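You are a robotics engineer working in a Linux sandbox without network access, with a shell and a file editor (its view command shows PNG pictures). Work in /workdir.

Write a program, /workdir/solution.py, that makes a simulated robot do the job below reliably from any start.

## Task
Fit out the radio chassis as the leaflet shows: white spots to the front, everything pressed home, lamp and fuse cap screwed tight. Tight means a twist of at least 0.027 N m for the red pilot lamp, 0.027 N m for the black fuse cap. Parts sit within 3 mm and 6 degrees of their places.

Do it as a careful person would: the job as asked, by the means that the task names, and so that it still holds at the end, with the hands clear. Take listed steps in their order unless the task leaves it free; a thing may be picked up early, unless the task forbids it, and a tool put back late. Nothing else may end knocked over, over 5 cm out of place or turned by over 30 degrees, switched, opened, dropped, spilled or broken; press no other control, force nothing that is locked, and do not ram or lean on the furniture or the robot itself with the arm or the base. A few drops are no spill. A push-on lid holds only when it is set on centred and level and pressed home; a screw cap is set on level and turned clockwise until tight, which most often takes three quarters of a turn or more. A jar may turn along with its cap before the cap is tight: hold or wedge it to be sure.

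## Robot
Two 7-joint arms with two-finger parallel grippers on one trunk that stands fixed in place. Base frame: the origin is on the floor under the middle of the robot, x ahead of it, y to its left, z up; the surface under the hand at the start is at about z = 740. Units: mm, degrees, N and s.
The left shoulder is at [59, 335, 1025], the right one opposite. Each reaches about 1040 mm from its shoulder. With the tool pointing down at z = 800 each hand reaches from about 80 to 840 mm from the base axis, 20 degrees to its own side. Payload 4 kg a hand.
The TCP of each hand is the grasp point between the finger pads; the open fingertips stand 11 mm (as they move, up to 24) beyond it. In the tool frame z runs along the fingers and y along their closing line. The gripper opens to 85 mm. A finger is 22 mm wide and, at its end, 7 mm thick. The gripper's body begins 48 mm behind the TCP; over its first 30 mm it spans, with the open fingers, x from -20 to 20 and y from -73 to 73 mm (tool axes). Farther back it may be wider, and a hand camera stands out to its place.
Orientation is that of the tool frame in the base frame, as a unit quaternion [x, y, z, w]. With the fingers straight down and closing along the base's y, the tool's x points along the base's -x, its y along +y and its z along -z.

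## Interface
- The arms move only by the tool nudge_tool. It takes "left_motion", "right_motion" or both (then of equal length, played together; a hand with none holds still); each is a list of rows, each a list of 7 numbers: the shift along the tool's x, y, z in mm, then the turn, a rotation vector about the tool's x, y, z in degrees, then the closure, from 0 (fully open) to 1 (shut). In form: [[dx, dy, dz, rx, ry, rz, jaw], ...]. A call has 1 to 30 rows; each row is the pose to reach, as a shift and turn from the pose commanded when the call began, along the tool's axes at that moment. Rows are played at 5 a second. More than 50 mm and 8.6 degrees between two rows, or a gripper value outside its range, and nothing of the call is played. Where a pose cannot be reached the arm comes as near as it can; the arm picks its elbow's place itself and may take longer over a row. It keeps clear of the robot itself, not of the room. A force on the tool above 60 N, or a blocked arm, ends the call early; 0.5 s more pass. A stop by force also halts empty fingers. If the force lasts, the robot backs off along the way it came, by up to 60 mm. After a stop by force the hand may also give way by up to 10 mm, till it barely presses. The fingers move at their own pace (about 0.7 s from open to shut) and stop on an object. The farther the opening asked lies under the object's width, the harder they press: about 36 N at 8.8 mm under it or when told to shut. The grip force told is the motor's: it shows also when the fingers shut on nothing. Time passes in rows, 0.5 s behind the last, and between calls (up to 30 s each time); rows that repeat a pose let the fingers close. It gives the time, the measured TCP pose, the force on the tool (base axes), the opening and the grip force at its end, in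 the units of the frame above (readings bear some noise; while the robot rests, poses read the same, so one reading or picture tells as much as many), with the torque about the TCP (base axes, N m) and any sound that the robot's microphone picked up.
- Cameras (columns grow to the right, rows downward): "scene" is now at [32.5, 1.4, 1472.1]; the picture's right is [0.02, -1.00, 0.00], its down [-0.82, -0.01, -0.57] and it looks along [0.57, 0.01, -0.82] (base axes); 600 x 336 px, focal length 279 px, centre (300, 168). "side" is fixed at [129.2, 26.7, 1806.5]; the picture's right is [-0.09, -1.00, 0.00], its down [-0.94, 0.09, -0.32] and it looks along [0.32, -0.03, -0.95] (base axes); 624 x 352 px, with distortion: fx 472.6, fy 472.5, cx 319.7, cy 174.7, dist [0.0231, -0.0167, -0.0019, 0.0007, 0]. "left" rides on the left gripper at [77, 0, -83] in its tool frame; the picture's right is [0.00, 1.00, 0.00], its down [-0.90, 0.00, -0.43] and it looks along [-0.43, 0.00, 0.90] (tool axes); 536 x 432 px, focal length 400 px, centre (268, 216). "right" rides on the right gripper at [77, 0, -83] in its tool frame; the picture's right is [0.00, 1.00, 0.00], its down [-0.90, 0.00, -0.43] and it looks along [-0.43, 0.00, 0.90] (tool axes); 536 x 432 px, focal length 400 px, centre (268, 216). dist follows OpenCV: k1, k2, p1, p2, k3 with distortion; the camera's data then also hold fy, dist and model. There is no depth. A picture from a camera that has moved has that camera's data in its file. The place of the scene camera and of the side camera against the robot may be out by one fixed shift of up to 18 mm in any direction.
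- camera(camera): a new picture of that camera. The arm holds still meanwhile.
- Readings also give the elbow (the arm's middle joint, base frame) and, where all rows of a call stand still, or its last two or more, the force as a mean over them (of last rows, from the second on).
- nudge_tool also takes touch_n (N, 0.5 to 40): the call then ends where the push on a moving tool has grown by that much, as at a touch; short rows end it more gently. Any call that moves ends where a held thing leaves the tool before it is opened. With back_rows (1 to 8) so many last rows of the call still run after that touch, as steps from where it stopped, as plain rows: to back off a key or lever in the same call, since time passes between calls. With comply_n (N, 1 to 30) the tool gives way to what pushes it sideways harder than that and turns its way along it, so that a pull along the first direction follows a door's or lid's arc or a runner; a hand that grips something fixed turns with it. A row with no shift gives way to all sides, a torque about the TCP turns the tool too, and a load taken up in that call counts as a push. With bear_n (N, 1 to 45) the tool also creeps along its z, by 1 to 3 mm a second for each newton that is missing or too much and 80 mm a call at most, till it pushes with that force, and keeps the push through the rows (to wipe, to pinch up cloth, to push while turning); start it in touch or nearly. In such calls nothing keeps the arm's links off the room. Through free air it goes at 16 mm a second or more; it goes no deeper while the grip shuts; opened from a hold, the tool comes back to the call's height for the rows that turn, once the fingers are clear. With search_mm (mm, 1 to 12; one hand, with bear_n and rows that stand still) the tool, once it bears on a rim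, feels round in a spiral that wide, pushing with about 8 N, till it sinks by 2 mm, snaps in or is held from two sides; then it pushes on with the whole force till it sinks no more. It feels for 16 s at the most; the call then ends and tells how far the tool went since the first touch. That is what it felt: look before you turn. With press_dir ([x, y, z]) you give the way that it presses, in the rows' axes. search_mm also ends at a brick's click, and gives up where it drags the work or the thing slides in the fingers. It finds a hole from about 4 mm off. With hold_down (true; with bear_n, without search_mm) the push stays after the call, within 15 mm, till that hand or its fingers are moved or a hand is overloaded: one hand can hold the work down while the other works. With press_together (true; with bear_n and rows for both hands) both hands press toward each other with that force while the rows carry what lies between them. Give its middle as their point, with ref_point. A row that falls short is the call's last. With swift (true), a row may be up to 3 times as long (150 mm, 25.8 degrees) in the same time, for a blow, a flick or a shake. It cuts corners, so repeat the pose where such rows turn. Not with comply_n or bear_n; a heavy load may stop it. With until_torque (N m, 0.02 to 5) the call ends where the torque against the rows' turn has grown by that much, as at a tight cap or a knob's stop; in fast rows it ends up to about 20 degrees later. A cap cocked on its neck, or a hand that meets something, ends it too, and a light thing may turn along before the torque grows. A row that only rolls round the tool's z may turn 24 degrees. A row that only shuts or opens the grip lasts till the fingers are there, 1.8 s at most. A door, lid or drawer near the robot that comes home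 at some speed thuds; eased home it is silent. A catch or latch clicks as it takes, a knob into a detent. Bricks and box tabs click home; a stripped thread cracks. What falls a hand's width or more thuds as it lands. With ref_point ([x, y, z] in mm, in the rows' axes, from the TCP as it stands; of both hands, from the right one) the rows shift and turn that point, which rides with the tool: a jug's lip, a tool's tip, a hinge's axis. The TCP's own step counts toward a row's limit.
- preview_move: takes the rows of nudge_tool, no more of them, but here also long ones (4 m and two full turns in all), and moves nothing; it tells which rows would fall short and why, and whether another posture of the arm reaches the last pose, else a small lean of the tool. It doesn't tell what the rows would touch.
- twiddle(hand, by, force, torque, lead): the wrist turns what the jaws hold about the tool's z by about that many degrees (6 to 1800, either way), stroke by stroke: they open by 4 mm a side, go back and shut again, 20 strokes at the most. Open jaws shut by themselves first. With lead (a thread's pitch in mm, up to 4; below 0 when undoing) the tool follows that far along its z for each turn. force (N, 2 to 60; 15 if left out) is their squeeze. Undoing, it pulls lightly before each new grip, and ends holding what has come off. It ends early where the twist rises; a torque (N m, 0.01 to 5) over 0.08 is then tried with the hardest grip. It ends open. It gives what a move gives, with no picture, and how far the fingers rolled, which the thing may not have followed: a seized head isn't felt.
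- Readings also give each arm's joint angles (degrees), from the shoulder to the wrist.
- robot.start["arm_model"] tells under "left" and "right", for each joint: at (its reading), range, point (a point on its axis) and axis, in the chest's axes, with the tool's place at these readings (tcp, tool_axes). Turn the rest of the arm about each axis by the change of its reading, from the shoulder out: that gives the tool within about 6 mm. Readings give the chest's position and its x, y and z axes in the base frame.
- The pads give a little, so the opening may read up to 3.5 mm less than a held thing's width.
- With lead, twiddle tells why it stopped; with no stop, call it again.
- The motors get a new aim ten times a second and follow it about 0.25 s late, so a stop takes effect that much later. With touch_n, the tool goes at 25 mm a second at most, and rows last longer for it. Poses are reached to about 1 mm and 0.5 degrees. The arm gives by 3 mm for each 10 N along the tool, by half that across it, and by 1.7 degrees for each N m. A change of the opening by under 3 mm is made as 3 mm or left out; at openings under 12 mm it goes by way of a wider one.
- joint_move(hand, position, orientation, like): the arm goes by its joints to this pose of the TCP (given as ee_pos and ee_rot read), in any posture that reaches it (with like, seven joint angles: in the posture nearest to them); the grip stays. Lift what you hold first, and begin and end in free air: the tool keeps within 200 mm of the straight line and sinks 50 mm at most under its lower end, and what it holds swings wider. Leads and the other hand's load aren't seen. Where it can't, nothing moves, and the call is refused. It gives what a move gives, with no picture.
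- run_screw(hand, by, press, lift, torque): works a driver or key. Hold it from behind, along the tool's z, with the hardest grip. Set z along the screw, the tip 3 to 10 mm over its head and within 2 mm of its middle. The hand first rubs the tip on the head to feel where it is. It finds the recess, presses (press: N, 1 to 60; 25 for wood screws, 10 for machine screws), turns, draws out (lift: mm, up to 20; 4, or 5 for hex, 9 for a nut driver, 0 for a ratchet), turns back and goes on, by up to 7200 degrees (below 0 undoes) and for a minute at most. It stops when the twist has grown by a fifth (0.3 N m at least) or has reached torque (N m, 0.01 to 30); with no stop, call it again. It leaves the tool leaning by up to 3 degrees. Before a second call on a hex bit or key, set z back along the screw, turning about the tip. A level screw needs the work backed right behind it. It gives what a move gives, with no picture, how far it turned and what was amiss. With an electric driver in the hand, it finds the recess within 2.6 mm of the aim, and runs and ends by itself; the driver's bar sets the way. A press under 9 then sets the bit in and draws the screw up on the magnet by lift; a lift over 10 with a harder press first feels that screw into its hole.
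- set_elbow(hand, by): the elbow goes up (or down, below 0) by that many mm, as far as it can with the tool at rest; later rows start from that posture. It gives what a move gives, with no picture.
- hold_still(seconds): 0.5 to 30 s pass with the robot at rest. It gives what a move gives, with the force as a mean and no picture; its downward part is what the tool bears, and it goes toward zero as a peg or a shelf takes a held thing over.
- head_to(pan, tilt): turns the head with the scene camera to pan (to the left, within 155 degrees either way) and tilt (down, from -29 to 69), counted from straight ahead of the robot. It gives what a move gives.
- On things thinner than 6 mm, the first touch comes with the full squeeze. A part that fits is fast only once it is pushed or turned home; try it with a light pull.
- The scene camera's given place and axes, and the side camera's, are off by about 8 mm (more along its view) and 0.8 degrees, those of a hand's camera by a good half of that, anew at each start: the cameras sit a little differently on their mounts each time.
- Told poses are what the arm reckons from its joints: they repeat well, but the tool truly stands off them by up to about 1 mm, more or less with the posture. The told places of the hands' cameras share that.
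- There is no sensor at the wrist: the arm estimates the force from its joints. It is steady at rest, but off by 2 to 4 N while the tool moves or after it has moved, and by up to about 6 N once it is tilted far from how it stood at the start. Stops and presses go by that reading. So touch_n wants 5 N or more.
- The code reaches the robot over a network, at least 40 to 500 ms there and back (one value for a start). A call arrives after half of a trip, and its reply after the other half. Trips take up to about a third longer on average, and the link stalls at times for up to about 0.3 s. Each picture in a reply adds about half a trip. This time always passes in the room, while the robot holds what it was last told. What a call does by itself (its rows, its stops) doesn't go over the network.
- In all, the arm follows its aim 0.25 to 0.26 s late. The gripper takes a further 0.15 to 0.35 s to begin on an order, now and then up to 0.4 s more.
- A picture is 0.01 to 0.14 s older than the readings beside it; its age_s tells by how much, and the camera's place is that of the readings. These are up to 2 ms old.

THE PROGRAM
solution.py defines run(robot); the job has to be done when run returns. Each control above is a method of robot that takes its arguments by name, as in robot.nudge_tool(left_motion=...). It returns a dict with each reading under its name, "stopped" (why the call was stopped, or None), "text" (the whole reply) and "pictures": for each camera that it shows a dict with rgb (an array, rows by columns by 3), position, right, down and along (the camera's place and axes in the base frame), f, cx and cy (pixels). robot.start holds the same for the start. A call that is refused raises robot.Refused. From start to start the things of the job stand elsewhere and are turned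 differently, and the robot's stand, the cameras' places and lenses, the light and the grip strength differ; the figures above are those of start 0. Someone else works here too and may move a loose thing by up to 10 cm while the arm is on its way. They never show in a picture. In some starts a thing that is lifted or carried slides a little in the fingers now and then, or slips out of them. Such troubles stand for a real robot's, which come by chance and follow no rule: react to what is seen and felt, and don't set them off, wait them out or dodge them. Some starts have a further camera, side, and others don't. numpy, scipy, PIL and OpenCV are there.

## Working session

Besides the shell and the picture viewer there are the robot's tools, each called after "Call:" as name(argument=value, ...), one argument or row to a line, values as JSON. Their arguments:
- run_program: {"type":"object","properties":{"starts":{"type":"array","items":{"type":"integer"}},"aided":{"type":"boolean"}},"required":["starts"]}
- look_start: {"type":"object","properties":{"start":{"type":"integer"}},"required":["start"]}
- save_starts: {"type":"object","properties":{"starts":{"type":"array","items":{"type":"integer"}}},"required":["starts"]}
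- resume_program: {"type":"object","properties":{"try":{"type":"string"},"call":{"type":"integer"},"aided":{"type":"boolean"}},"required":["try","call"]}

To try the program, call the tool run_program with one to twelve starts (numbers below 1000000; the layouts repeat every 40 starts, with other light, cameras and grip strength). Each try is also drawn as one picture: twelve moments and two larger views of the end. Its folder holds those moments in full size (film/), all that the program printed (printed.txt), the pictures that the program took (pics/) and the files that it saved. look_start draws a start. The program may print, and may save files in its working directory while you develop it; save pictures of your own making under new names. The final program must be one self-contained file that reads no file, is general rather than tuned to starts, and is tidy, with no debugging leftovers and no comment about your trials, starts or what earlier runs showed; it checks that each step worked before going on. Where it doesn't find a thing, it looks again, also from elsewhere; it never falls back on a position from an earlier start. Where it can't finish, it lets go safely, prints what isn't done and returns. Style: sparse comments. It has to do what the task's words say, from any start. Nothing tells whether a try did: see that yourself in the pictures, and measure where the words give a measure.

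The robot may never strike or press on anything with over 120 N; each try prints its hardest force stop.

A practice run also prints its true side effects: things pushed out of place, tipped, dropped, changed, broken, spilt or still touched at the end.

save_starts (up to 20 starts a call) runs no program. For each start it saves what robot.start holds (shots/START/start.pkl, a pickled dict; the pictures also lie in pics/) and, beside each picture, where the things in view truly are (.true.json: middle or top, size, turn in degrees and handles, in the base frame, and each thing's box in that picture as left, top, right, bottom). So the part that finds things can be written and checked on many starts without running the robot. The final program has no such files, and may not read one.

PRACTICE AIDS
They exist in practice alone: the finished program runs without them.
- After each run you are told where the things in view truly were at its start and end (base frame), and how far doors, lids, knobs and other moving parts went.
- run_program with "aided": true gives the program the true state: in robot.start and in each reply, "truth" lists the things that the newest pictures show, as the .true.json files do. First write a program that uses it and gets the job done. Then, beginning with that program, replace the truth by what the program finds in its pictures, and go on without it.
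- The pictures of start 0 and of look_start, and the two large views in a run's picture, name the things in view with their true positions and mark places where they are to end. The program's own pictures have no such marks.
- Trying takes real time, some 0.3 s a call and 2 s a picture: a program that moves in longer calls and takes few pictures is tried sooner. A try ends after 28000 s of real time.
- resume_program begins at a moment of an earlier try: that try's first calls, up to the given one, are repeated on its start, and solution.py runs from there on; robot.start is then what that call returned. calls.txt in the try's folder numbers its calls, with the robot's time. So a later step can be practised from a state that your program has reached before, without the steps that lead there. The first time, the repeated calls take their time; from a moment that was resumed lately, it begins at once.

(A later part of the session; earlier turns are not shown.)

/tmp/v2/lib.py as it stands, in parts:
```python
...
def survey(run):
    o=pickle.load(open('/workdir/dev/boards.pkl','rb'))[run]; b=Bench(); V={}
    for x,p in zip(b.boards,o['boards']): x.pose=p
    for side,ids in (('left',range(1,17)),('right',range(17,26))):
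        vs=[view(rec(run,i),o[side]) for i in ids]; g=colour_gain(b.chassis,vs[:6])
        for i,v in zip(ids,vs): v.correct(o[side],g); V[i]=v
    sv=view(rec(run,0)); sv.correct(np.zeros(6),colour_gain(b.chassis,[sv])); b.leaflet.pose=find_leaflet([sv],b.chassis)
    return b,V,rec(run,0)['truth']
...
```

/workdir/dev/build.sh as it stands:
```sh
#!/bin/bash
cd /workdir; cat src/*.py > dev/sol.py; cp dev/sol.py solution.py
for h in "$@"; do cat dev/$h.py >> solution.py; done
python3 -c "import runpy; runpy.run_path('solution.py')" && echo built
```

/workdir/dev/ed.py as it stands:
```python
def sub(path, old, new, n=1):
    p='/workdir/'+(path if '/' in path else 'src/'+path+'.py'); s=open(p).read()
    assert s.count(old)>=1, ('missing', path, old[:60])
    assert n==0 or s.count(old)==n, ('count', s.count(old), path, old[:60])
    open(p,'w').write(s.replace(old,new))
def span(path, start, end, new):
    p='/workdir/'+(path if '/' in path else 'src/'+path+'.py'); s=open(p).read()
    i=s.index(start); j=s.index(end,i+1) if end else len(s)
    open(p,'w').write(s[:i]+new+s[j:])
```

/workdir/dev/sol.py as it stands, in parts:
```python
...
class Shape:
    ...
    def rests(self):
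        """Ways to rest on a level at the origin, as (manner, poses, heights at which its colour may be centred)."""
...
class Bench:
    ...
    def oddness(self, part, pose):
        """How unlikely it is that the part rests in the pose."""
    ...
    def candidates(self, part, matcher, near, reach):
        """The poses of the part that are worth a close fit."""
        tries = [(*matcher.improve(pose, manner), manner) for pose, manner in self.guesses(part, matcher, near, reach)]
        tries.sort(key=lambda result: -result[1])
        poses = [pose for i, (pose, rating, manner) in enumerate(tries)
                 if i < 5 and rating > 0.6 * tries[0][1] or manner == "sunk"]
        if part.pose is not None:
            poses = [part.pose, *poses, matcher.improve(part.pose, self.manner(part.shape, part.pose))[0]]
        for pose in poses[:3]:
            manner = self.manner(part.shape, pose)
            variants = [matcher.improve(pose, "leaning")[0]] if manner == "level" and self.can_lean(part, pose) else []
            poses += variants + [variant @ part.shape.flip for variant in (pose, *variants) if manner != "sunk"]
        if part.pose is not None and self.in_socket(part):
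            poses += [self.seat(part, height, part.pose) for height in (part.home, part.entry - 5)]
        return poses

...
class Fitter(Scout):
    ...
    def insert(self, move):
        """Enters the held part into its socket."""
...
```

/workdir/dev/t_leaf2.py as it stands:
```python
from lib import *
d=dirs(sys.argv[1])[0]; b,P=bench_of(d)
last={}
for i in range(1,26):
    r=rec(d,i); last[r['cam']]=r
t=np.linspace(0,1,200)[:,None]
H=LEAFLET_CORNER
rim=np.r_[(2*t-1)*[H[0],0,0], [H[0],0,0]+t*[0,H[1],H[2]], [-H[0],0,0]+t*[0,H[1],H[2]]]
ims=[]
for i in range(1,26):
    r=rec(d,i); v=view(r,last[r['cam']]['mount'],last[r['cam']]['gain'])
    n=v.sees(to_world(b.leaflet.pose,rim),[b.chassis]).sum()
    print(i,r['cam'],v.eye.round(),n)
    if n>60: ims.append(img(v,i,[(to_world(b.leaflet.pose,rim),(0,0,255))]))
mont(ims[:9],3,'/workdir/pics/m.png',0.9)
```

```bash
cd /workdir && sed -i 's/^t=np.linspace/V=[view(rec(d,i),last[rec(d,i)["cam"]]["mount"],last[rec(d,i)["cam"]]["gain"]) for i in range(1,22)]; b.leaflet.pose=find_leaflet(V,b.chassis,b.leaflet.pose,56)\nt=np.linspace/; s/print(i,r.*//; s/ims\[:9\],3/ims[:6],3/; s/0.9)$/0.7)/' dev/t_leaf2.py && python dev/t_leaf2.py '*start217' && cat src/h_fit.py
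```

```text
# ---------------------------------------------------------------- doing the job

# Offsets along and across the jaws at which a hole of the rack is felt for.
PROBES = sorted(((1.7 * (i + j / 2), 1.5 * j) for i in range(-5, 6) for j in range(-2, 3)),
                key=lambda probe: np.hypot(probe[0] / 1.4, probe[1]))[:29]


class Fitter(Scout):
    TIGHT = 0.06  # N m
    THREAD = 720  # degrees from the first bite to the seat

    def __init__(self, robot):
        super().__init__(robot)
        self.planner = Planner(self.bench, self.arms)
        self.way_back = None

    def work(self):
        self.survey()
        for _ in range(3):
            for step in self.bench.steps:
                for part in step * 3:
                    self.fit(part)
                if not all(part.fitted for part in step):
                    raise Trouble("a step of the leaflet could not be finished")
            if self.inspect():
                return

    def fit(self, part):
        troubles = 0
        for _ in range(9):
            if part.fitted or troubles >= 3:
                return
            try:
                self.advance(part)
            except Trouble as trouble:
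                print(f"{part.name}: {trouble}")
                self.recover()
                if part.pose is None:
                    return
                troubles += 1
                part.suspects.append(part.pose)
                part.sure &= troubles < 2

    def advance(self, part):
        """Makes one move that brings the part nearer to being home."""
        if not part.sure:
            self.search(part)
        if not part.studied and not self.bench.in_socket(part):
            self.study(part)
        move = self.planner.plan(part)
        if move is None:
            part.sure = False
            raise Trouble("there is no way to take it")
        self.use(move.arm)
        with self.planner.attempt(move.part.pose @ move.grasp):
            if not self.reach_for(move):
                return
            if move.purpose in ("sweep", "tow"):
                return self.drag(move)
            self.take(move)
        with self.planner.attempt(move.target @ move.grasp):
            if move.purpose == "fit":
                self.mount(move)
            else:
                self.set_down(move)

    def mount(self, move):
        part = move.part
        move.arm.sounds = ""
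        if not self.bench.in_socket(part):
            self.insert(move)
        elif part.kind == "screw":
            self.stroke(move, -1)
        if part.kind == "screw":
            self.screw(move)
        else:
            self.press_home(move)
        part.pose, part.fitted = self.bench.seat(part, part.home), True

    def recover(self):
        """Leaves the hand empty and in free air."""
        arm = self.active
        if arm is None:
            return
        if arm.load:
            arm.load.sure = False
            try:
                if not self.bench.in_socket(arm.load):
                    self.set_down(self.way_back)
            except Trouble:
                if arm.load:
                    with suppress(Trouble):
                        arm.line(shift(z=TABLE - arm.aim[2, 3]) @ arm.aim, touch_n=8)
        self.let_go(arm, max(arm.opening + 10, 20))

    def let_go(self, arm, opening):
        arm.load = None
        arm.ease()
        arm.set_opening(opening)
        if self.bench.hand_room(arm.aim, opening) < 20:
            arm.line(shift(*way_out(arm.aim) * HOVER) @ arm.aim, 20)

    def reach_for(self, move):
        """Brings the fingers round the part; False if a last look calls for another plan."""
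        arm, part = move.arm, move.part
        expected = part.pose
        tool = expected @ move.grasp
        above = shift(*way_out(tool) * HOVER)
        loose = not self.bench.in_socket(part)
        hidden = self.bench.hidden_share(part, to_world(above @ tool, CAMERA)) > 0.45
        if loose and hidden:
            self.confirm(part, self.look_from(arm, part.centre, bearing(tool[:3, 0]), (0, 0, 110), [part]))
        self.travel(arm, above @ tool, move.opening)
        if loose and not hidden:
            self.confirm(part, self.picture(arm))
        grip = to_world(move.grasp, 12 * UP)
        drift = to_world(part.pose, grip) - to_world(expected, grip)
        turn = Rotation.from_matrix((part.pose @ inverse(expected))[:3, :3]).as_rotvec(degrees=True)
        if np.linalg.norm(drift) > 6 or np.linalg.norm(turn) > 10:
            return False
        pivot = shift(*to_world(expected, grip))
        tool = self.planner.roomiest(shift(*drift) @ pivot @ rz(turn[2]) @ inverse(pivot) @ tool, move)
        arm.line(above @ tool)
        arm.line(tool, touch_n=9)
        if not arm.is_at(tool):
            self.bench.doubt(part.centre)
            raise Trouble("the hand was stopped on its way down")
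        return True

    def drag(self, move):
        arm, part = move.arm, move.part
        goal = move.target @ move.grasp
        if move.purpose == "tow":
            arm.line(shift(z=-14) @ arm.aim, 2, touch_n=7)
            arm.line(shift(z=-3.5) @ arm.aim)
            goal = shift(*(goal - arm.aim)[:2, 3]) @ arm.aim
        arm.line(goal, touch_n=20 if move.purpose == "tow" else 14)
        part.pose, part.sure = shift(*(arm.pose - goal)[:2, 3]) @ move.target, False
        self.let_go(arm, move.opening)

    def take(self, move):
        arm, part = move.arm, move.part
        arm.set_opening(0)
        if abs(arm.opening - move.width) > 4.5:
            part.sure = False
            raise Trouble("the fingers did not close on it")
        held = inverse(arm.pose) @ part.pose
        middle = part.shape.height / 2 if abs(held[1, 2]) > 0.9 else to_world(move.grasp, 12 * UP)[2]
        arm.load, arm.grasp = part, inverse(shift(y=-to_world(held, middle * UP)[1]) @ held)
        part.studied &= lean(part.pose) < 11
        self.way_back = move._replace(purpose="stand", target=part.pose)
        if not self.bench.in_socket(part):
            arm.line(shift(z=35) @ arm.aim, 12)

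    def line_up(self, arm, target, height, board=None):
        """Brings the held part over a target, looks at both and returns the tool pose that puts it there."""
        self.travel(arm, shift(z=height) @ target @ arm.grasp)
        for _ in range(3):
            view, before = self.picture(arm), target @ arm.grasp
            self.check_load(arm, view)
            if board:
                target = self.check_board(arm, board, view) @ target
            tool = target @ arm.grasp
            if np.linalg.norm((tool - before)[:3] * [40, 40, 40, 1]) < 7:
                break
            if board is self.bench.chassis and self.bench.hand_room(tool, arm.opening, [arm.load]) < -1:
                raise Trouble("it has shifted too far in the fingers")
            self.travel(arm, shift(z=height) @ tool)
        arm.line(shift(z=height) @ tool)
        return tool

    def set_down(self, move):
        arm, part, bench = move.arm, move.part, self.bench
        in_hole = lean(move.target) < 10 and move.target[2, 3] < bench.ground(move.target[:3, 3]) - 5
        tool = self.line_up(arm, move.target, 30, bench.rack if in_hole and part.kind == "plug" else None)
        height = 18
        for aside in PROBES if in_hole else PROBES[:1]:
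            arm.descend(shift(*to_world(rz(bearing(tool[:3, 1]) - 90), (*aside, height))) @ tool, height + 6, 8)
            height = arm.pose[2, 3] - tool[2, 3]
            if height < (6 if in_hole else 12):
                part.pose = move.target
                return self.let_go(arm, move.opening)
            height += 4
            arm.line(shift(z=4) @ arm.aim)
        arm.line(shift(z=20) @ arm.aim)
        bench.doubt(part.centre)
        raise Trouble("it did not go all the way down")

    def insert(self, move):
        """Enters the held part into its socket."""
        arm, part, bench = move.arm, move.part, self.bench
        enough = (0.55 if part.kind == "push" else 0.35) * (part.entry - part.home)
        height = 58 if part.shape is CAN else 18
        along_jaws = unit(np.cross((move.target @ move.grasp)[:3, 1], UP))

        def depth():
            return bench.chassis.top + part.entry - part.pose[2, 3]

        for aside, twist in ((0, 0), (2.3, 0), (-2.3, 0), (0, 4), (0, -4)):
            mouth = shift(*aside * along_jaws) @ bench.seat(part, part.entry, move.target) @ rz(twist)
            tool = self.line_up(arm, mouth, height, bench.chassis)
            arm.descend(shift(z=4) @ tool, part.entry - part.home + 10, 13)
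            if -4 < depth() < enough:
                part.pose = shift(z=min(depth(), 0)) @ part.pose
                arm.grasp = inverse(part.pose) @ arm.pose
                arm.feel_round(3, 15)
            if depth() > enough:
                return arm.ease()
            arm.line(shift(z=height + depth()) @ arm.aim)
        raise Trouble("it did not enter its socket")

    def press_home(self, move):
        """Pushes an entered part in, a plug first by its sides and then, as the others, from above."""
        arm, part = move.arm, move.part
        home = self.bench.seat(part, part.home, part.pose)
        for sway in (0, 3.5) if part.kind == "plug" else ():
            if "snap" not in arm.sounds:
                arm.bear(home @ arm.grasp, home[:3, 3], 27, sway)
        self.let_go(arm, move.opening)
        if "snap" in arm.sounds:
            return
        tool = self.feel_top(move)
        for force, sway in ((26, 0), (38, 0), (46, 3), (52, 0)):
            if "snap" not in arm.sounds and arm.force[2] < 50:
                arm.bear(tool, home[:3, 3], force, sway)
        proud = arm.pose[2, 3] - tool[2, 3]
        arm.ease()
        arm.line(shift(z=35) @ tool)
        if "snap" not in arm.sounds and proud > 0.9:
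            raise Trouble("it did not snap home")

    def feel_top(self, move):
        """Feels with shut fingers how deep a part is in its socket; returns the tool's pose on it when home."""
        arm, part, bench = move.arm, move.part, self.bench
        top = bench.seat(part, part.home + part.shape.height)[:3, 3]
        edge = np.array([-np.clip(arm.aim[2, 0] * 120, -11, 11), 0, tip_length(0)])
        tool = shift(*top - to_world(arm.aim, edge)) @ arm.aim
        arm.line(shift(z=25) @ tool)
        arm.set_opening(0)
        arm.line(shift(z=-8) @ tool, 3, touch_n=8)
        proud = arm.pose[2, 3] - tool[2, 3]
        part.pose, part.sure = bench.seat(part, part.home + max(proud, 0), part.pose), True
        if proud < -2.5 or not bench.in_socket(part):
            part.sure = False
            raise Trouble("it is not in its socket")
        return tool

    def screw(self, move):
        """Turns a part in till its twist is felt or, where the arm can't feel it, till a light grip slips on it."""
        arm, part = move.arm, move.part
        arm.load = None
        turn, felt = self.twiddle(arm) if lean(arm.aim) > 175 else (0, False)
        missing = 0 if felt and turn > 0.9 * self.THREAD else 1.6 * self.THREAD - min(turn, self.THREAD)
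        for _ in range(40):
            if missing > 0:
                missing -= self.stroke(move, 1)
        self.let_go(arm, move.opening)
        tool = self.feel_top(move)
        arm.line(shift(z=35) @ tool)
        if missing > 0 or part.pose[2, 3] > self.bench.chassis.top + part.home + 1.8:
            raise Trouble("it did not screw tight")

    def twiddle(self, arm):
        """Rolls an upright hand; returns how far, and whether the twist was felt twice at the same place."""
        turn, felt = 0, False
        for _ in range(5):
            stopped = arm.call("twiddle", hand=arm.side, by=1200, force=15, torque=self.TIGHT, lead=1.5)
            arm.aim, arm.jaw = arm.pose, 1 - min(arm.opening / 85, 1)
            rolled = arm.reply.get("fingers rolled", 0)
            if felt and "torque" in str(stopped) and rolled < 25:
                return turn, True
            turn, felt = turn + rolled, "torque" in str(stopped)
        return turn, False

    def stroke(self, move, way):
        """Swings the whole hand about a screw, way 1 to tighten and -1 to undo; returns how far."""
        arm = move.arm
        axis = shift(*self.bench.seat(move.part, 0)[:3, 3])

        def is_free(pose):
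            joints = arm.posture(pose)
            return (joints is not None and abs(joints[6]) < 150
                    and self.bench.hand_room(pose, move.opening, [move.part]) > 1)

        def swing(opening, step):
            circuit = (axis @ rz(step * i) @ inverse(axis) @ arm.aim for i in range(1, 31))
            poses = list(itertools.takewhile(is_free, circuit))
            arm.set_opening(opening)
            if arm.play(poses):
                raise Trouble("the hand was stopped while turning it")
            return abs(step) * len(poses)

        arm.load = None
        swing(move.opening, 5 * way)
        return swing(move.width - 2.5, -5 * way)

    def withdraw(self):
        with suppress(Trouble):
            self.recover()
        for arm in self.arms:
            with suppress(Trouble):
                self.park(arm)


def run(robot):
    fitter = Fitter(robot)
    try:
        fitter.work()
    except Trouble as trouble:
        print(f"Stopping: {trouble}.")
    fitter.withdraw()
    undone = [part.name for part in fitter.bench.parts if not part.fitted]
    print("Not done: " + ", ".join(undone) + "." if undone else "All parts are fitted.")
```

View /workdir/pics/m.png

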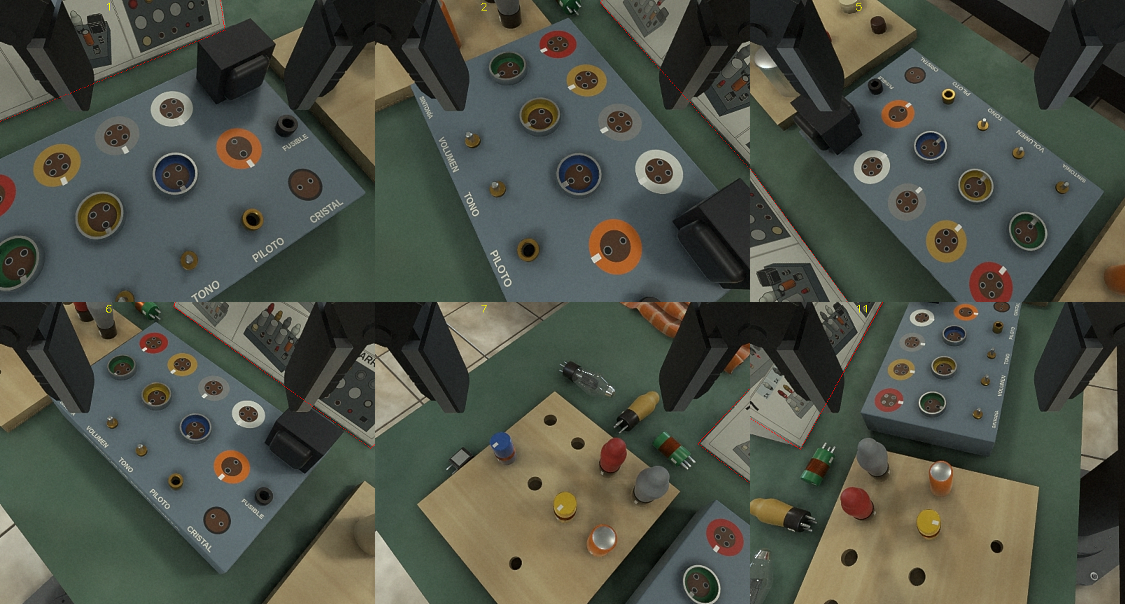

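```bash
cd /workdir && grep -n "def rests" -A28 src/a_model.py; cat dev/t_rec.py; grep -n "CRYSTAL" src/a_model.py; sed -n 1,75p src/d_find.py
```

```text
146:    def rests(self):
147-        """Ways to rest on a level at the origin, as (manner, poses, heights at which its colour may be centred)."""
148-        ways = [("level", rx(0)), ("level", rx(self.recline))] + [("leaning", rx(tilt)) for tilt in (35, 70, 110)]
149-        ways += [("level", rx(180))] * int(self.height < 80) + [("sunk", rx(0))] * bool(self.stem)
150-        ways += [("level", rx(90) @ rz(90))] * bool(self.depth)
151-        rests = []
152-        for manner, turn in ways:
153-            pose, upright = turn @ shift(z=-self.middle), abs(turn[2, 2]) > 0.99
154-            heights = to_world(pose, self.mesh if manner == "sunk" else self.hull)[..., 2]
155-            spins = range(0, 360, 24) if not upright else range(0, 180, 15) if self.depth else [0]
156-            slides = [0] if upright else np.array([-0.3, 0, 0.3]) * (self.height - self.base)
157-            poses = [shift(z=-heights.min()) @ rz(spin) @ shift(y=slide) @ pose for spin in spins for slide in slides]
158-            rests.append((manner, np.array(poses), [-heights.min(), np.ptp(heights)][:1 + upright]))
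159-        return rests
160-
161-    def radius_at(self, z):
162-        return np.interp(z, self.z[1:-1], self.r[1:-1])
163-
164-    def distance(self, points):
165-        z = points[..., 2]
166-        if self.depth:
167-            side = np.maximum(abs(points[..., 0]) - self.radius, abs(points[..., 1]) - self.depth)
168-            stem = np.maximum(abs(points[..., 0]) - self.stem, abs(points[..., 1]) - 2)
169-        else:
170-            rho = np.hypot(points[..., 0], points[..., 1])
171-            side, stem = rho - self.radius_at(z), rho - self.stem
172-        body = np.maximum(side, np.maximum(self.base - z, z - self.height))
173-        return np.minimum(body, np.maximum(stem, np.maximum(-z, z - self.base))) if self.stem else body
174-
"""t_rec.py NAME [k n]: recognise without a prior on the benchmark cases"""
from lib import *
C=[c for c in pickle.load(open('recs.pkl','rb')) if sys.argv[1] in c[3] and c[2]<=6]
if len(sys.argv)>2: C=C[int(sys.argv[2])::int(sys.argv[3])]
bad=[];good=[]
for d,i,k,name,t in C:
    rs=[rec(d,j) for j in range(i-k+1,i+1)]
    b,P=scene(rs[-1]) if len(rs[-1]['state'])>15 else bench_of(d)
    if len(rs[-1]['state'])<=15: 
        for q in b.parts: q.sure&=q.kind=='plug' or P[name].kind!='plug'
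    p=P[name]; p.pose=None; p.sure=p.studied=False
    pose,merit=b.recognise(p,[view(r) for r in rs],np.array(t['centre'],float),130)
    e=np.inf if pose is None else np.linalg.norm(to_world(pose,UP*p.shape.height/2)-t['centre'])
    if e>3.5 or abs(lean(pose)-t['tilt'])>12: bad.append(f"{d.split('start')[1]}.{i}/{k}:{merit:.2f},e{e:.0f},{0 if pose is None else lean(pose):.0f}/{t['tilt']}")
    else: good.append(merit)
print(len(C),'bad',len(bad),'multi-view bad',sum('/1:' not in x for x in bad),np.percentile(good,[1,10,50]),' '.join(bad))
221:CRYSTAL = Shape([(11, 0, "black"), (11, 11.7, "black"), (15.3, 11.7, "foil"), (35.8, 11.7, "black"),
308:         Part("crystal", CRYSTAL, "black", "plug", (118, -66), period=180)],


# ---------------------------------------------------------------- recognising parts

class Matcher:
    """Rates poses of one shape by how well its colours fit the views.

    masks are 0 on the pixels that belong to other things; solids may stand before the shape.
    """

    def __init__(self, shape, views, masks, solids):
        self.shape, self.views, self.masks, self.solids = shape, views, masks, solids
        self.points = np.float32(shape.centres[:, ::2].reshape(-1, 3))
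        self.normals = np.float32(shape.normals[:, ::2].reshape(-1, 3))
        self.areas = np.float32(2 * shape.areas[:, ::2].ravel())
        self.materials, self.layer = np.unique(shape.materials[:, ::2].ravel(), return_inverse=True)
        self.beyond = np.float32(4 + 4 * (np.arange(len(self.points)) % 3))
        self.layers = {}

    def rate(self, poses, overrun=0.8):
        """The share of the shape that is seen as it should be, less what goes on beyond its outline."""
        fit, seen = np.zeros(len(poses)), np.zeros(len(poses))
        centres = poses[:, :3, 3] + self.shape.middle * poses[:, :3, 2]
        for view, mask in zip(self.views, self.masks):
            chosen = view.sees(centres + 5 * UP, self.solids)
            if not chosen.any():
                continue
            if view not in self.layers:
                self.layers[view] = np.array([view.evidence(m) * mask for m in self.materials])
            local = np.float32(inverse(view.pose) @ poses[chosen]).transpose(0, 2, 1)
            points, normals = self.points @ local[:, :3, :3] + local[:, None, 3, :3], self.normals @ local[:, :3, :3]
            facing = -np.einsum("hnk,hnk->hn", normals, points) / np.linalg.norm(local[:, None, 3, :3], axis=-1)
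            rim = abs(facing) < 0.2
            points += normals * (rim * self.beyond)[..., None]
            column, row = (np.clip(points[..., k] / points[..., 2] * view.f + view.c[k] + 0.5, 0, view.size[k] - 1)
                           .astype(int) for k in (0, 1))
            value = self.layers[view][self.layer, row, column]
            shown = facing * (facing >= 0.2)
            fit[chosen] += (shown * value - overrun * rim * np.maximum(value - 0.3, 0)) @ self.areas
            seen[chosen] += (shown * (0.3 + 0.7 * mask[row, column])) @ self.areas
        return fit / (seen + 0.06 * self.areas.sum())

    def improve(self, pose, manner):
        """Climbs to the best pose nearby."""
        spread = {"sunk": (2, 2, 0, 0, 0, 6), "level": (5, 5, 0, 0, 0, 12), "leaning": (4, 4, 4, 11, 11, 9)}[manner]
        chance = np.random.default_rng(0)
        middle = shift(*to_world(pose, self.shape.middle * UP))
        x, spread = np.zeros(6), np.array(spread, float)
        for _ in range(7):
            tries = x + spread * np.r_[np.zeros((1, 6)), chance.normal(size=(9 * np.count_nonzero(spread), 6))]
            moves = np.tile(np.eye(4), (len(tries), 1, 1))
            moves[:, :3, 3], moves[:, :3, :3] = tries[:, :3], Rotation.from_rotvec(tries[:, 3:], True).as_matrix()
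            poses = middle @ moves @ inverse(middle) @ pose
            rating = self.rate(poses)
            order = np.argsort(-rating)
            x, spread = tries[order[:4]].mean(0), spread * 0.68
        return poses[order[0]], rating[order[0]]


def pins_seen(shape, pose, views, solids):
    """From 1 where the views show pins at the shape's foot to -0.3 where they show none; 0 if they can't tell."""
    pins, found = to_world(pose, shape.pins), []
    for view in views:
        eye = to_local(pose, view.eye)
        jutting = (shape.base - 7) * np.hypot(*eye[:2]) > (shape.depth or shape.radius) * max(eye[2], -eye[2] / 2)
        if jutting and view.sees(pins + 3 * UP, solids).all():
            found.append(view.sample(view.glints, view.project(pins[None])).max())
    return sum(found) / (len(found) + 0.3)


def is_coated(shape, pose, views, solids):
    """Whether a valve's bulb is an even grey, with no glints or inside to be seen; None if the views can't tell."""
    found = []
    for view in views:
        facing = (unit(to_local(pose, view.eye) - shape.centres) * shape.normals).sum(-1)
```

```bash
cd /workdir/dev && (python t_rec.py crystal 0 2 & python t_rec.py crystal 1 2; wait) && cd .. && cat > /tmp/e.py <<'E'
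import sys; sys.path.insert(0,'/workdir/dev')
from ed import *
sub('a_model','''            rests.append((manner, np.array(poses), [-heights.min(), np.ptp(heights)][:1 + upright]))
''','''            flat_top = bool(upright or self.depth and manner == "level")
            rests.append((manner, np.array(poses), [-heights.min(), np.ptp(heights)][:1 + flat_top]))
''')
sub('e_bench','''        tries.sort(key=lambda result: -result[1])
''','''        tries.sort(key=lambda result: self.oddness(part, result[0]) - result[1])
''')
E
python /tmp/e.py; dev/build.sh log; cd dev;  (python t_rec.py crystal 0 2 & python t_rec.py crystal 1 2; wait)
```

```text
166 bad 13 multi-view bad 5 [0.49 0.63 0.78] 153.43/1:0.18,e90,93/90 172.48/2:0.50,e4,89/90 182.37/1:0.61,e9,90/90 182.45/1:0.62,e10,90/90 184.12/6:0.60,e5,105/90 199.48/1:0.53,e9,90/90 201.49/1:0.45,e12,90/90 218.36/2:0.12,e122,90/90 229.36/2:0.63,e11,90/90 1027.37/1:0.54,e11,90/90 1038.37/1:0.29,e92,0/90 1013.15/1:0.50,e13,90/90 1073.41/2:0.85,e14,90/91
167 bad 28 multi-view bad 3 [0.52 0.63 0.81] 129.47/1:0.49,e9,90/90 153.42/1:0.42,e5,13/90 153.49/1:0.73,e5,89/90 156.56/1:0.74,e4,117/108 167.41/1:0.46,e76,0/99 167.45/1:0.51,e10,90/90 201.43/1:0.51,e13,89/90 203.37/1:0.22,e97,0/109 203.41/1:0.38,e9,90/90 205.47/1:0.72,e11,90/90 205.51/1:0.20,e14,0/90 214.41/1:0.24,e8,90/90 218.37/1:0.46,e13,90/90 215.41/1:0.83,e3,118/106 220.12/6:0.50,e4,79/90 221.41/1:0.58,e4,119/108 221.46/1:0.49,e8,90/90 226.46/1:0.42,e9,90/90 229.12/6:0.71,e4,93/90 229.37/1:0.44,e59,180/90 229.41/1:0.57,e10,90/90 231.37/1:0.53,e19,90/90 1007.37/1:0.49,e75,0/99 1013.5/1:0.44,e11,180/90 1013.21/1:0.14,e100,0/90 1013.5/1:0.44,e11,180/90 1013.14/2:0.12,e130,0/90 1073.42/1:0.44,e14,90/91
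built
166 bad 12 multi-view bad 5 [0.48 0.63 0.77] 153.43/1:0.18,e90,93/90 172.48/2:0.50,e4,89/90 182.37/1:0.61,e9,90/90 182.45/1:0.62,e10,90/90 184.12/6:0.60,e5,105/90 199.48/1:0.53,e9,90/90 201.37/1:0.53,e13,88/90 218.36/2:0.18,e126,90/90 229.36/2:0.63,e11,90/90 1038.37/1:0.55,e11,90/90 1013.15/1:0.51,e11,90/90 1073.41/2:0.85,e14,90/91
167 bad 26 multi-view bad 1 [0.49 0.62 0.81] 129.47/1:0.49,e9,90/90 153.42/1:0.39,e8,88/90 153.49/1:0.73,e5,89/90 156.56/1:0.74,e4,117/108 167.41/1:0.46,e76,0/99 167.45/1:0.51,e10,90/90 201.43/1:0.51,e13,89/90 203.37/1:0.25,e118,90/109 203.41/1:0.38,e9,90/90 205.47/1:0.72,e11,90/90 205.51/1:0.27,e19,90/90 214.41/1:0.24,e8,90/90 218.37/1:0.46,e13,90/90 215.41/1:0.83,e3,118/106 220.12/6:0.50,e4,79/90 221.41/1:0.58,e4,119/108 221.46/1:0.50,e8,90/90 226.46/1:0.43,e9,90/90 229.37/1:0.48,e66,90/90 229.41/1:0.57,e10,90/90 231.37/1:0.53,e19,90/90 1007.37/1:0.49,e75,0/99 1013.5/1:0.44,e11,180/90 1013.21/1:0.00,einf,0/90 1013.5/1:0.44,e11,180/90 1073.42/1:0.44,e14,90/91
```

```bash
cd /workdir/dev && cat > /tmp/bm.sh <<'E'
cd /workdir/dev
for n in valve coil capacitor knob cap lamp; do echo -n "$n: "; (python t_rec.py $n 0 6 | cut -d']' -f1 & python t_rec.py $n 3 6 | cut -d']' -f1; wait) | tr '\n' ' '; echo; done
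E
bash /tmp/bm.sh > /tmp/new.txt 2>&1; sed -i 's/tries.sort(key=lambda result: self.oddness(part, result\[0\]) - result\[1\])/tries.sort(key=lambda result: -result[1])/' sol.py;  bash /tmp/bm.sh > /tmp/old.txt 2>&1; cat /tmp/new.txt; echo; cat /tmp/old.txt; cd ..; dev/build.sh log
```

```text
valve: 105 bad 4 multi-view bad 2 [0.54 0.61 0.71 105 bad 0 multi-view bad 0 [0.48 0.64 0.83 
coil: Traceback (most recent call last):
  File "/workdir/dev/t_rec.py", line 8, in <module>
    b,P=scene(rs[-1]) if len(rs[-1]['state'])>15 else bench_of(d)
                                                      ~~~~~~~~^^^
  File "/workdir/dev/lib.py", line 72, in bench_of
    B=pickle.load(open(d+'/bench.pkl','rb')); b=Bench(); b.table=B['table']
                  ~~~~^^^^^^^^^^^^^^^^^^^^^
FileNotFoundError: [Errno 2] No such file or directory: '/workdir/runs/016_start62/bench.pkl'
Traceback (most recent call last):
  File "/workdir/dev/t_rec.py", line 8, in <module>
    b,P=scene(rs[-1]) if len(rs[-1]['state'])>15 else bench_of(d)
                                                      ~~~~~~~~^^^
  File "/workdir/dev/lib.py", line 72, in bench_of
    B=pickle.load(open(d+'/bench.pkl','rb')); b=Bench(); b.table=B['table']
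                  ~~~~^^^^^^^^^^^^^^^^^^^^^
FileNotFoundError: [Errno 2] No such file or directory: '/workdir/runs/016_start142/bench.pkl'

capacitor: 56 bad 1 multi-view bad 0 [0.65 0.75 0.81 56 bad 1 multi-view bad 1 [0.69 0.76 0.82 
knob: Traceback (most recent call last):
  File "/workdir/dev/t_rec.py", line 8, in <module>
    b,P=scene(rs[-1]) if len(rs[-1]['state'])>15 else bench_of(d)
                                                      ~~~~~~~~^^^
  File "/workdir/dev/lib.py", line 72, in bench_of
    B=pickle.load(open(d+'/bench.pkl','rb')); b=Bench(); b.table=B['table']
                  ~~~~^^^^^^^^^^^^^^^^^^^^^
FileNotFoundError: [Errno 2] No such file or directory: '/workdir/runs/016_start142/bench.pkl'
Traceback (most recent call last):
  File "/workdir/dev/t_rec.py", line 8, in <module>
    b,P=scene(rs[-1]) if len(rs[-1]['state'])>15 else bench_of(d)
                                                      ~~~~~~~~^^^
  File "/workdir/dev/lib.py", line 72, in bench_of
    B=pickle.load(open(d+'/bench.pkl','rb')); b=Bench(); b.table=B['table']
                  ~~~~^^^^^^^^^^^^^^^^^^^^^
FileNotFoundError: [Errno 2] No such file or directory: '/workdir/runs/016_start62/bench.pkl'

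cap: Traceback (most recent call last):
  File "/workdir/dev/t_rec.py", line 8, in <module>
    b,P=scene(rs[-1]) if len(rs[-1]['state'])>15 else bench_of(d)
                                                      ~~~~~~~~^^^
  File "/workdir/dev/lib.py", line 72, in bench_of
    B=pickle.load(open(d+'/bench.pkl','rb')); b=Bench(); b.table=B['table']
                  ~~~~^^^^^^^^^^^^^^^^^^^^^
FileNotFoundError: [Errno 2] No such file or directory: '/workdir/runs/016_start62/bench.pkl'
78 bad 0 multi-view bad 0 [0.39 0.61 0.83 
lamp: Traceback (most recent call last):
  File "/workdir/dev/t_rec.py", line 8, in <module>
    b,P=scene(rs[-1]) if len(rs[-1]['state'])>15 else bench_of(d)
                                                      ~~~~~~~~^^^
  File "/workdir/dev/lib.py", line 72, in bench_of
    B=pickle.load(open(d+'/bench.pkl','rb')); b=Bench(); b.table=B['table']
                  ~~~~^^^^^^^^^^^^^^^^^^^^^
FileNotFoundError: [Errno 2] No such file or directory: '/workdir/runs/016_start142/bench.pkl'
22 bad 0 multi-view bad 0 [0.61 0.65 0.69 

valve: 105 bad 4 multi-view bad 2 [0.54 0.61 0.71 105 bad 0 multi-view bad 0 [0.48 0.64 0.83 
coil: Traceback (most recent call last):
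  File "/workdir/dev/t_rec.py", line 8, in <module>
    b,P=scene(rs[-1]) if len(rs[-1]['state'])>15 else bench_of(d)
                                                      ~~~~~~~~^^^
  File "/workdir/dev/lib.py", line 72, in bench_of
    B=pickle.load(open(d+'/bench.pkl','rb')); b=Bench(); b.table=B['table']
                  ~~~~^^^^^^^^^^^^^^^^^^^^^
FileNotFoundError: [Errno 2] No such file or directory: '/workdir/runs/016_start62/bench.pkl'
Traceback (most recent call last):
  File "/workdir/dev/t_rec.py", line 8, in <module>
    b,P=scene(rs[-1]) if len(rs[-1]['state'])>15 else bench_of(d)
                                                      ~~~~~~~~^^^
  File "/workdir/dev/lib.py", line 72, in bench_of
    B=pickle.load(open(d+'/bench.pkl','rb')); b=Bench(); b.table=B['table']
                  ~~~~^^^^^^^^^^^^^^^^^^^^^
FileNotFoundError: [Errno 2] No such file or directory: '/workdir/runs/016_start142/bench.pkl'

capacitor: 56 bad 1 multi-view bad 0 [0.65 0.75 0.82 56 bad 1 multi-view bad 1 [0.69 0.76 0.82 
knob: Traceback (most recent call last):
  File "/workdir/dev/t_rec.py", line 8, in <module>
    b,P=scene(rs[-1]) if len(rs[-1]['state'])>15 else bench_of(d)
                                                      ~~~~~~~~^^^
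  File "/workdir/dev/lib.py", line 72, in bench_of
    B=pickle.load(open(d+'/bench.pkl','rb')); b=Bench(); b.table=B['table']
                  ~~~~^^^^^^^^^^^^^^^^^^^^^
FileNotFoundError: [Errno 2] No such file or directory: '/workdir/runs/016_start142/bench.pkl'
Traceback (most recent call last):
  File "/workdir/dev/t_rec.py", line 8, in <module>
    b,P=scene(rs[-1]) if len(rs[-1]['state'])>15 else bench_of(d)
                                                      ~~~~~~~~^^^
  File "/workdir/dev/lib.py", line 72, in bench_of
    B=pickle.load(open(d+'/bench.pkl','rb')); b=Bench(); b.table=B['table']
                  ~~~~^^^^^^^^^^^^^^^^^^^^^
FileNotFoundError: [Errno 2] No such file or directory: '/workdir/runs/016_start62/bench.pkl'

cap: Traceback (most recent call last):
  File "/workdir/dev/t_rec.py", line 8, in <module>
    b,P=scene(rs[-1]) if len(rs[-1]['state'])>15 else bench_of(d)
                                                      ~~~~~~~~^^^
  File "/workdir/dev/lib.py", line 72, in bench_of
    B=pickle.load(open(d+'/bench.pkl','rb')); b=Bench(); b.table=B['table']
                  ~~~~^^^^^^^^^^^^^^^^^^^^^
FileNotFoundError: [Errno 2] No such file or directory: '/workdir/runs/016_start62/bench.pkl'
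78 bad 0 multi-view bad 0 [0.39 0.61 0.83 
lamp: Traceback (most recent call last):
  File "/workdir/dev/t_rec.py", line 8, in <module>
    b,P=scene(rs[-1]) if len(rs[-1]['state'])>15 else bench_of(d)
                                                      ~~~~~~~~^^^
  File "/workdir/dev/lib.py", line 72, in bench_of
    B=pickle.load(open(d+'/bench.pkl','rb')); b=Bench(); b.table=B['table']
                  ~~~~^^^^^^^^^^^^^^^^^^^^^
FileNotFoundError: [Errno 2] No such file or directory: '/workdir/runs/016_start142/bench.pkl'
22 bad 0 multi-view bad 0 [0.61 0.65 0.69 
built
```

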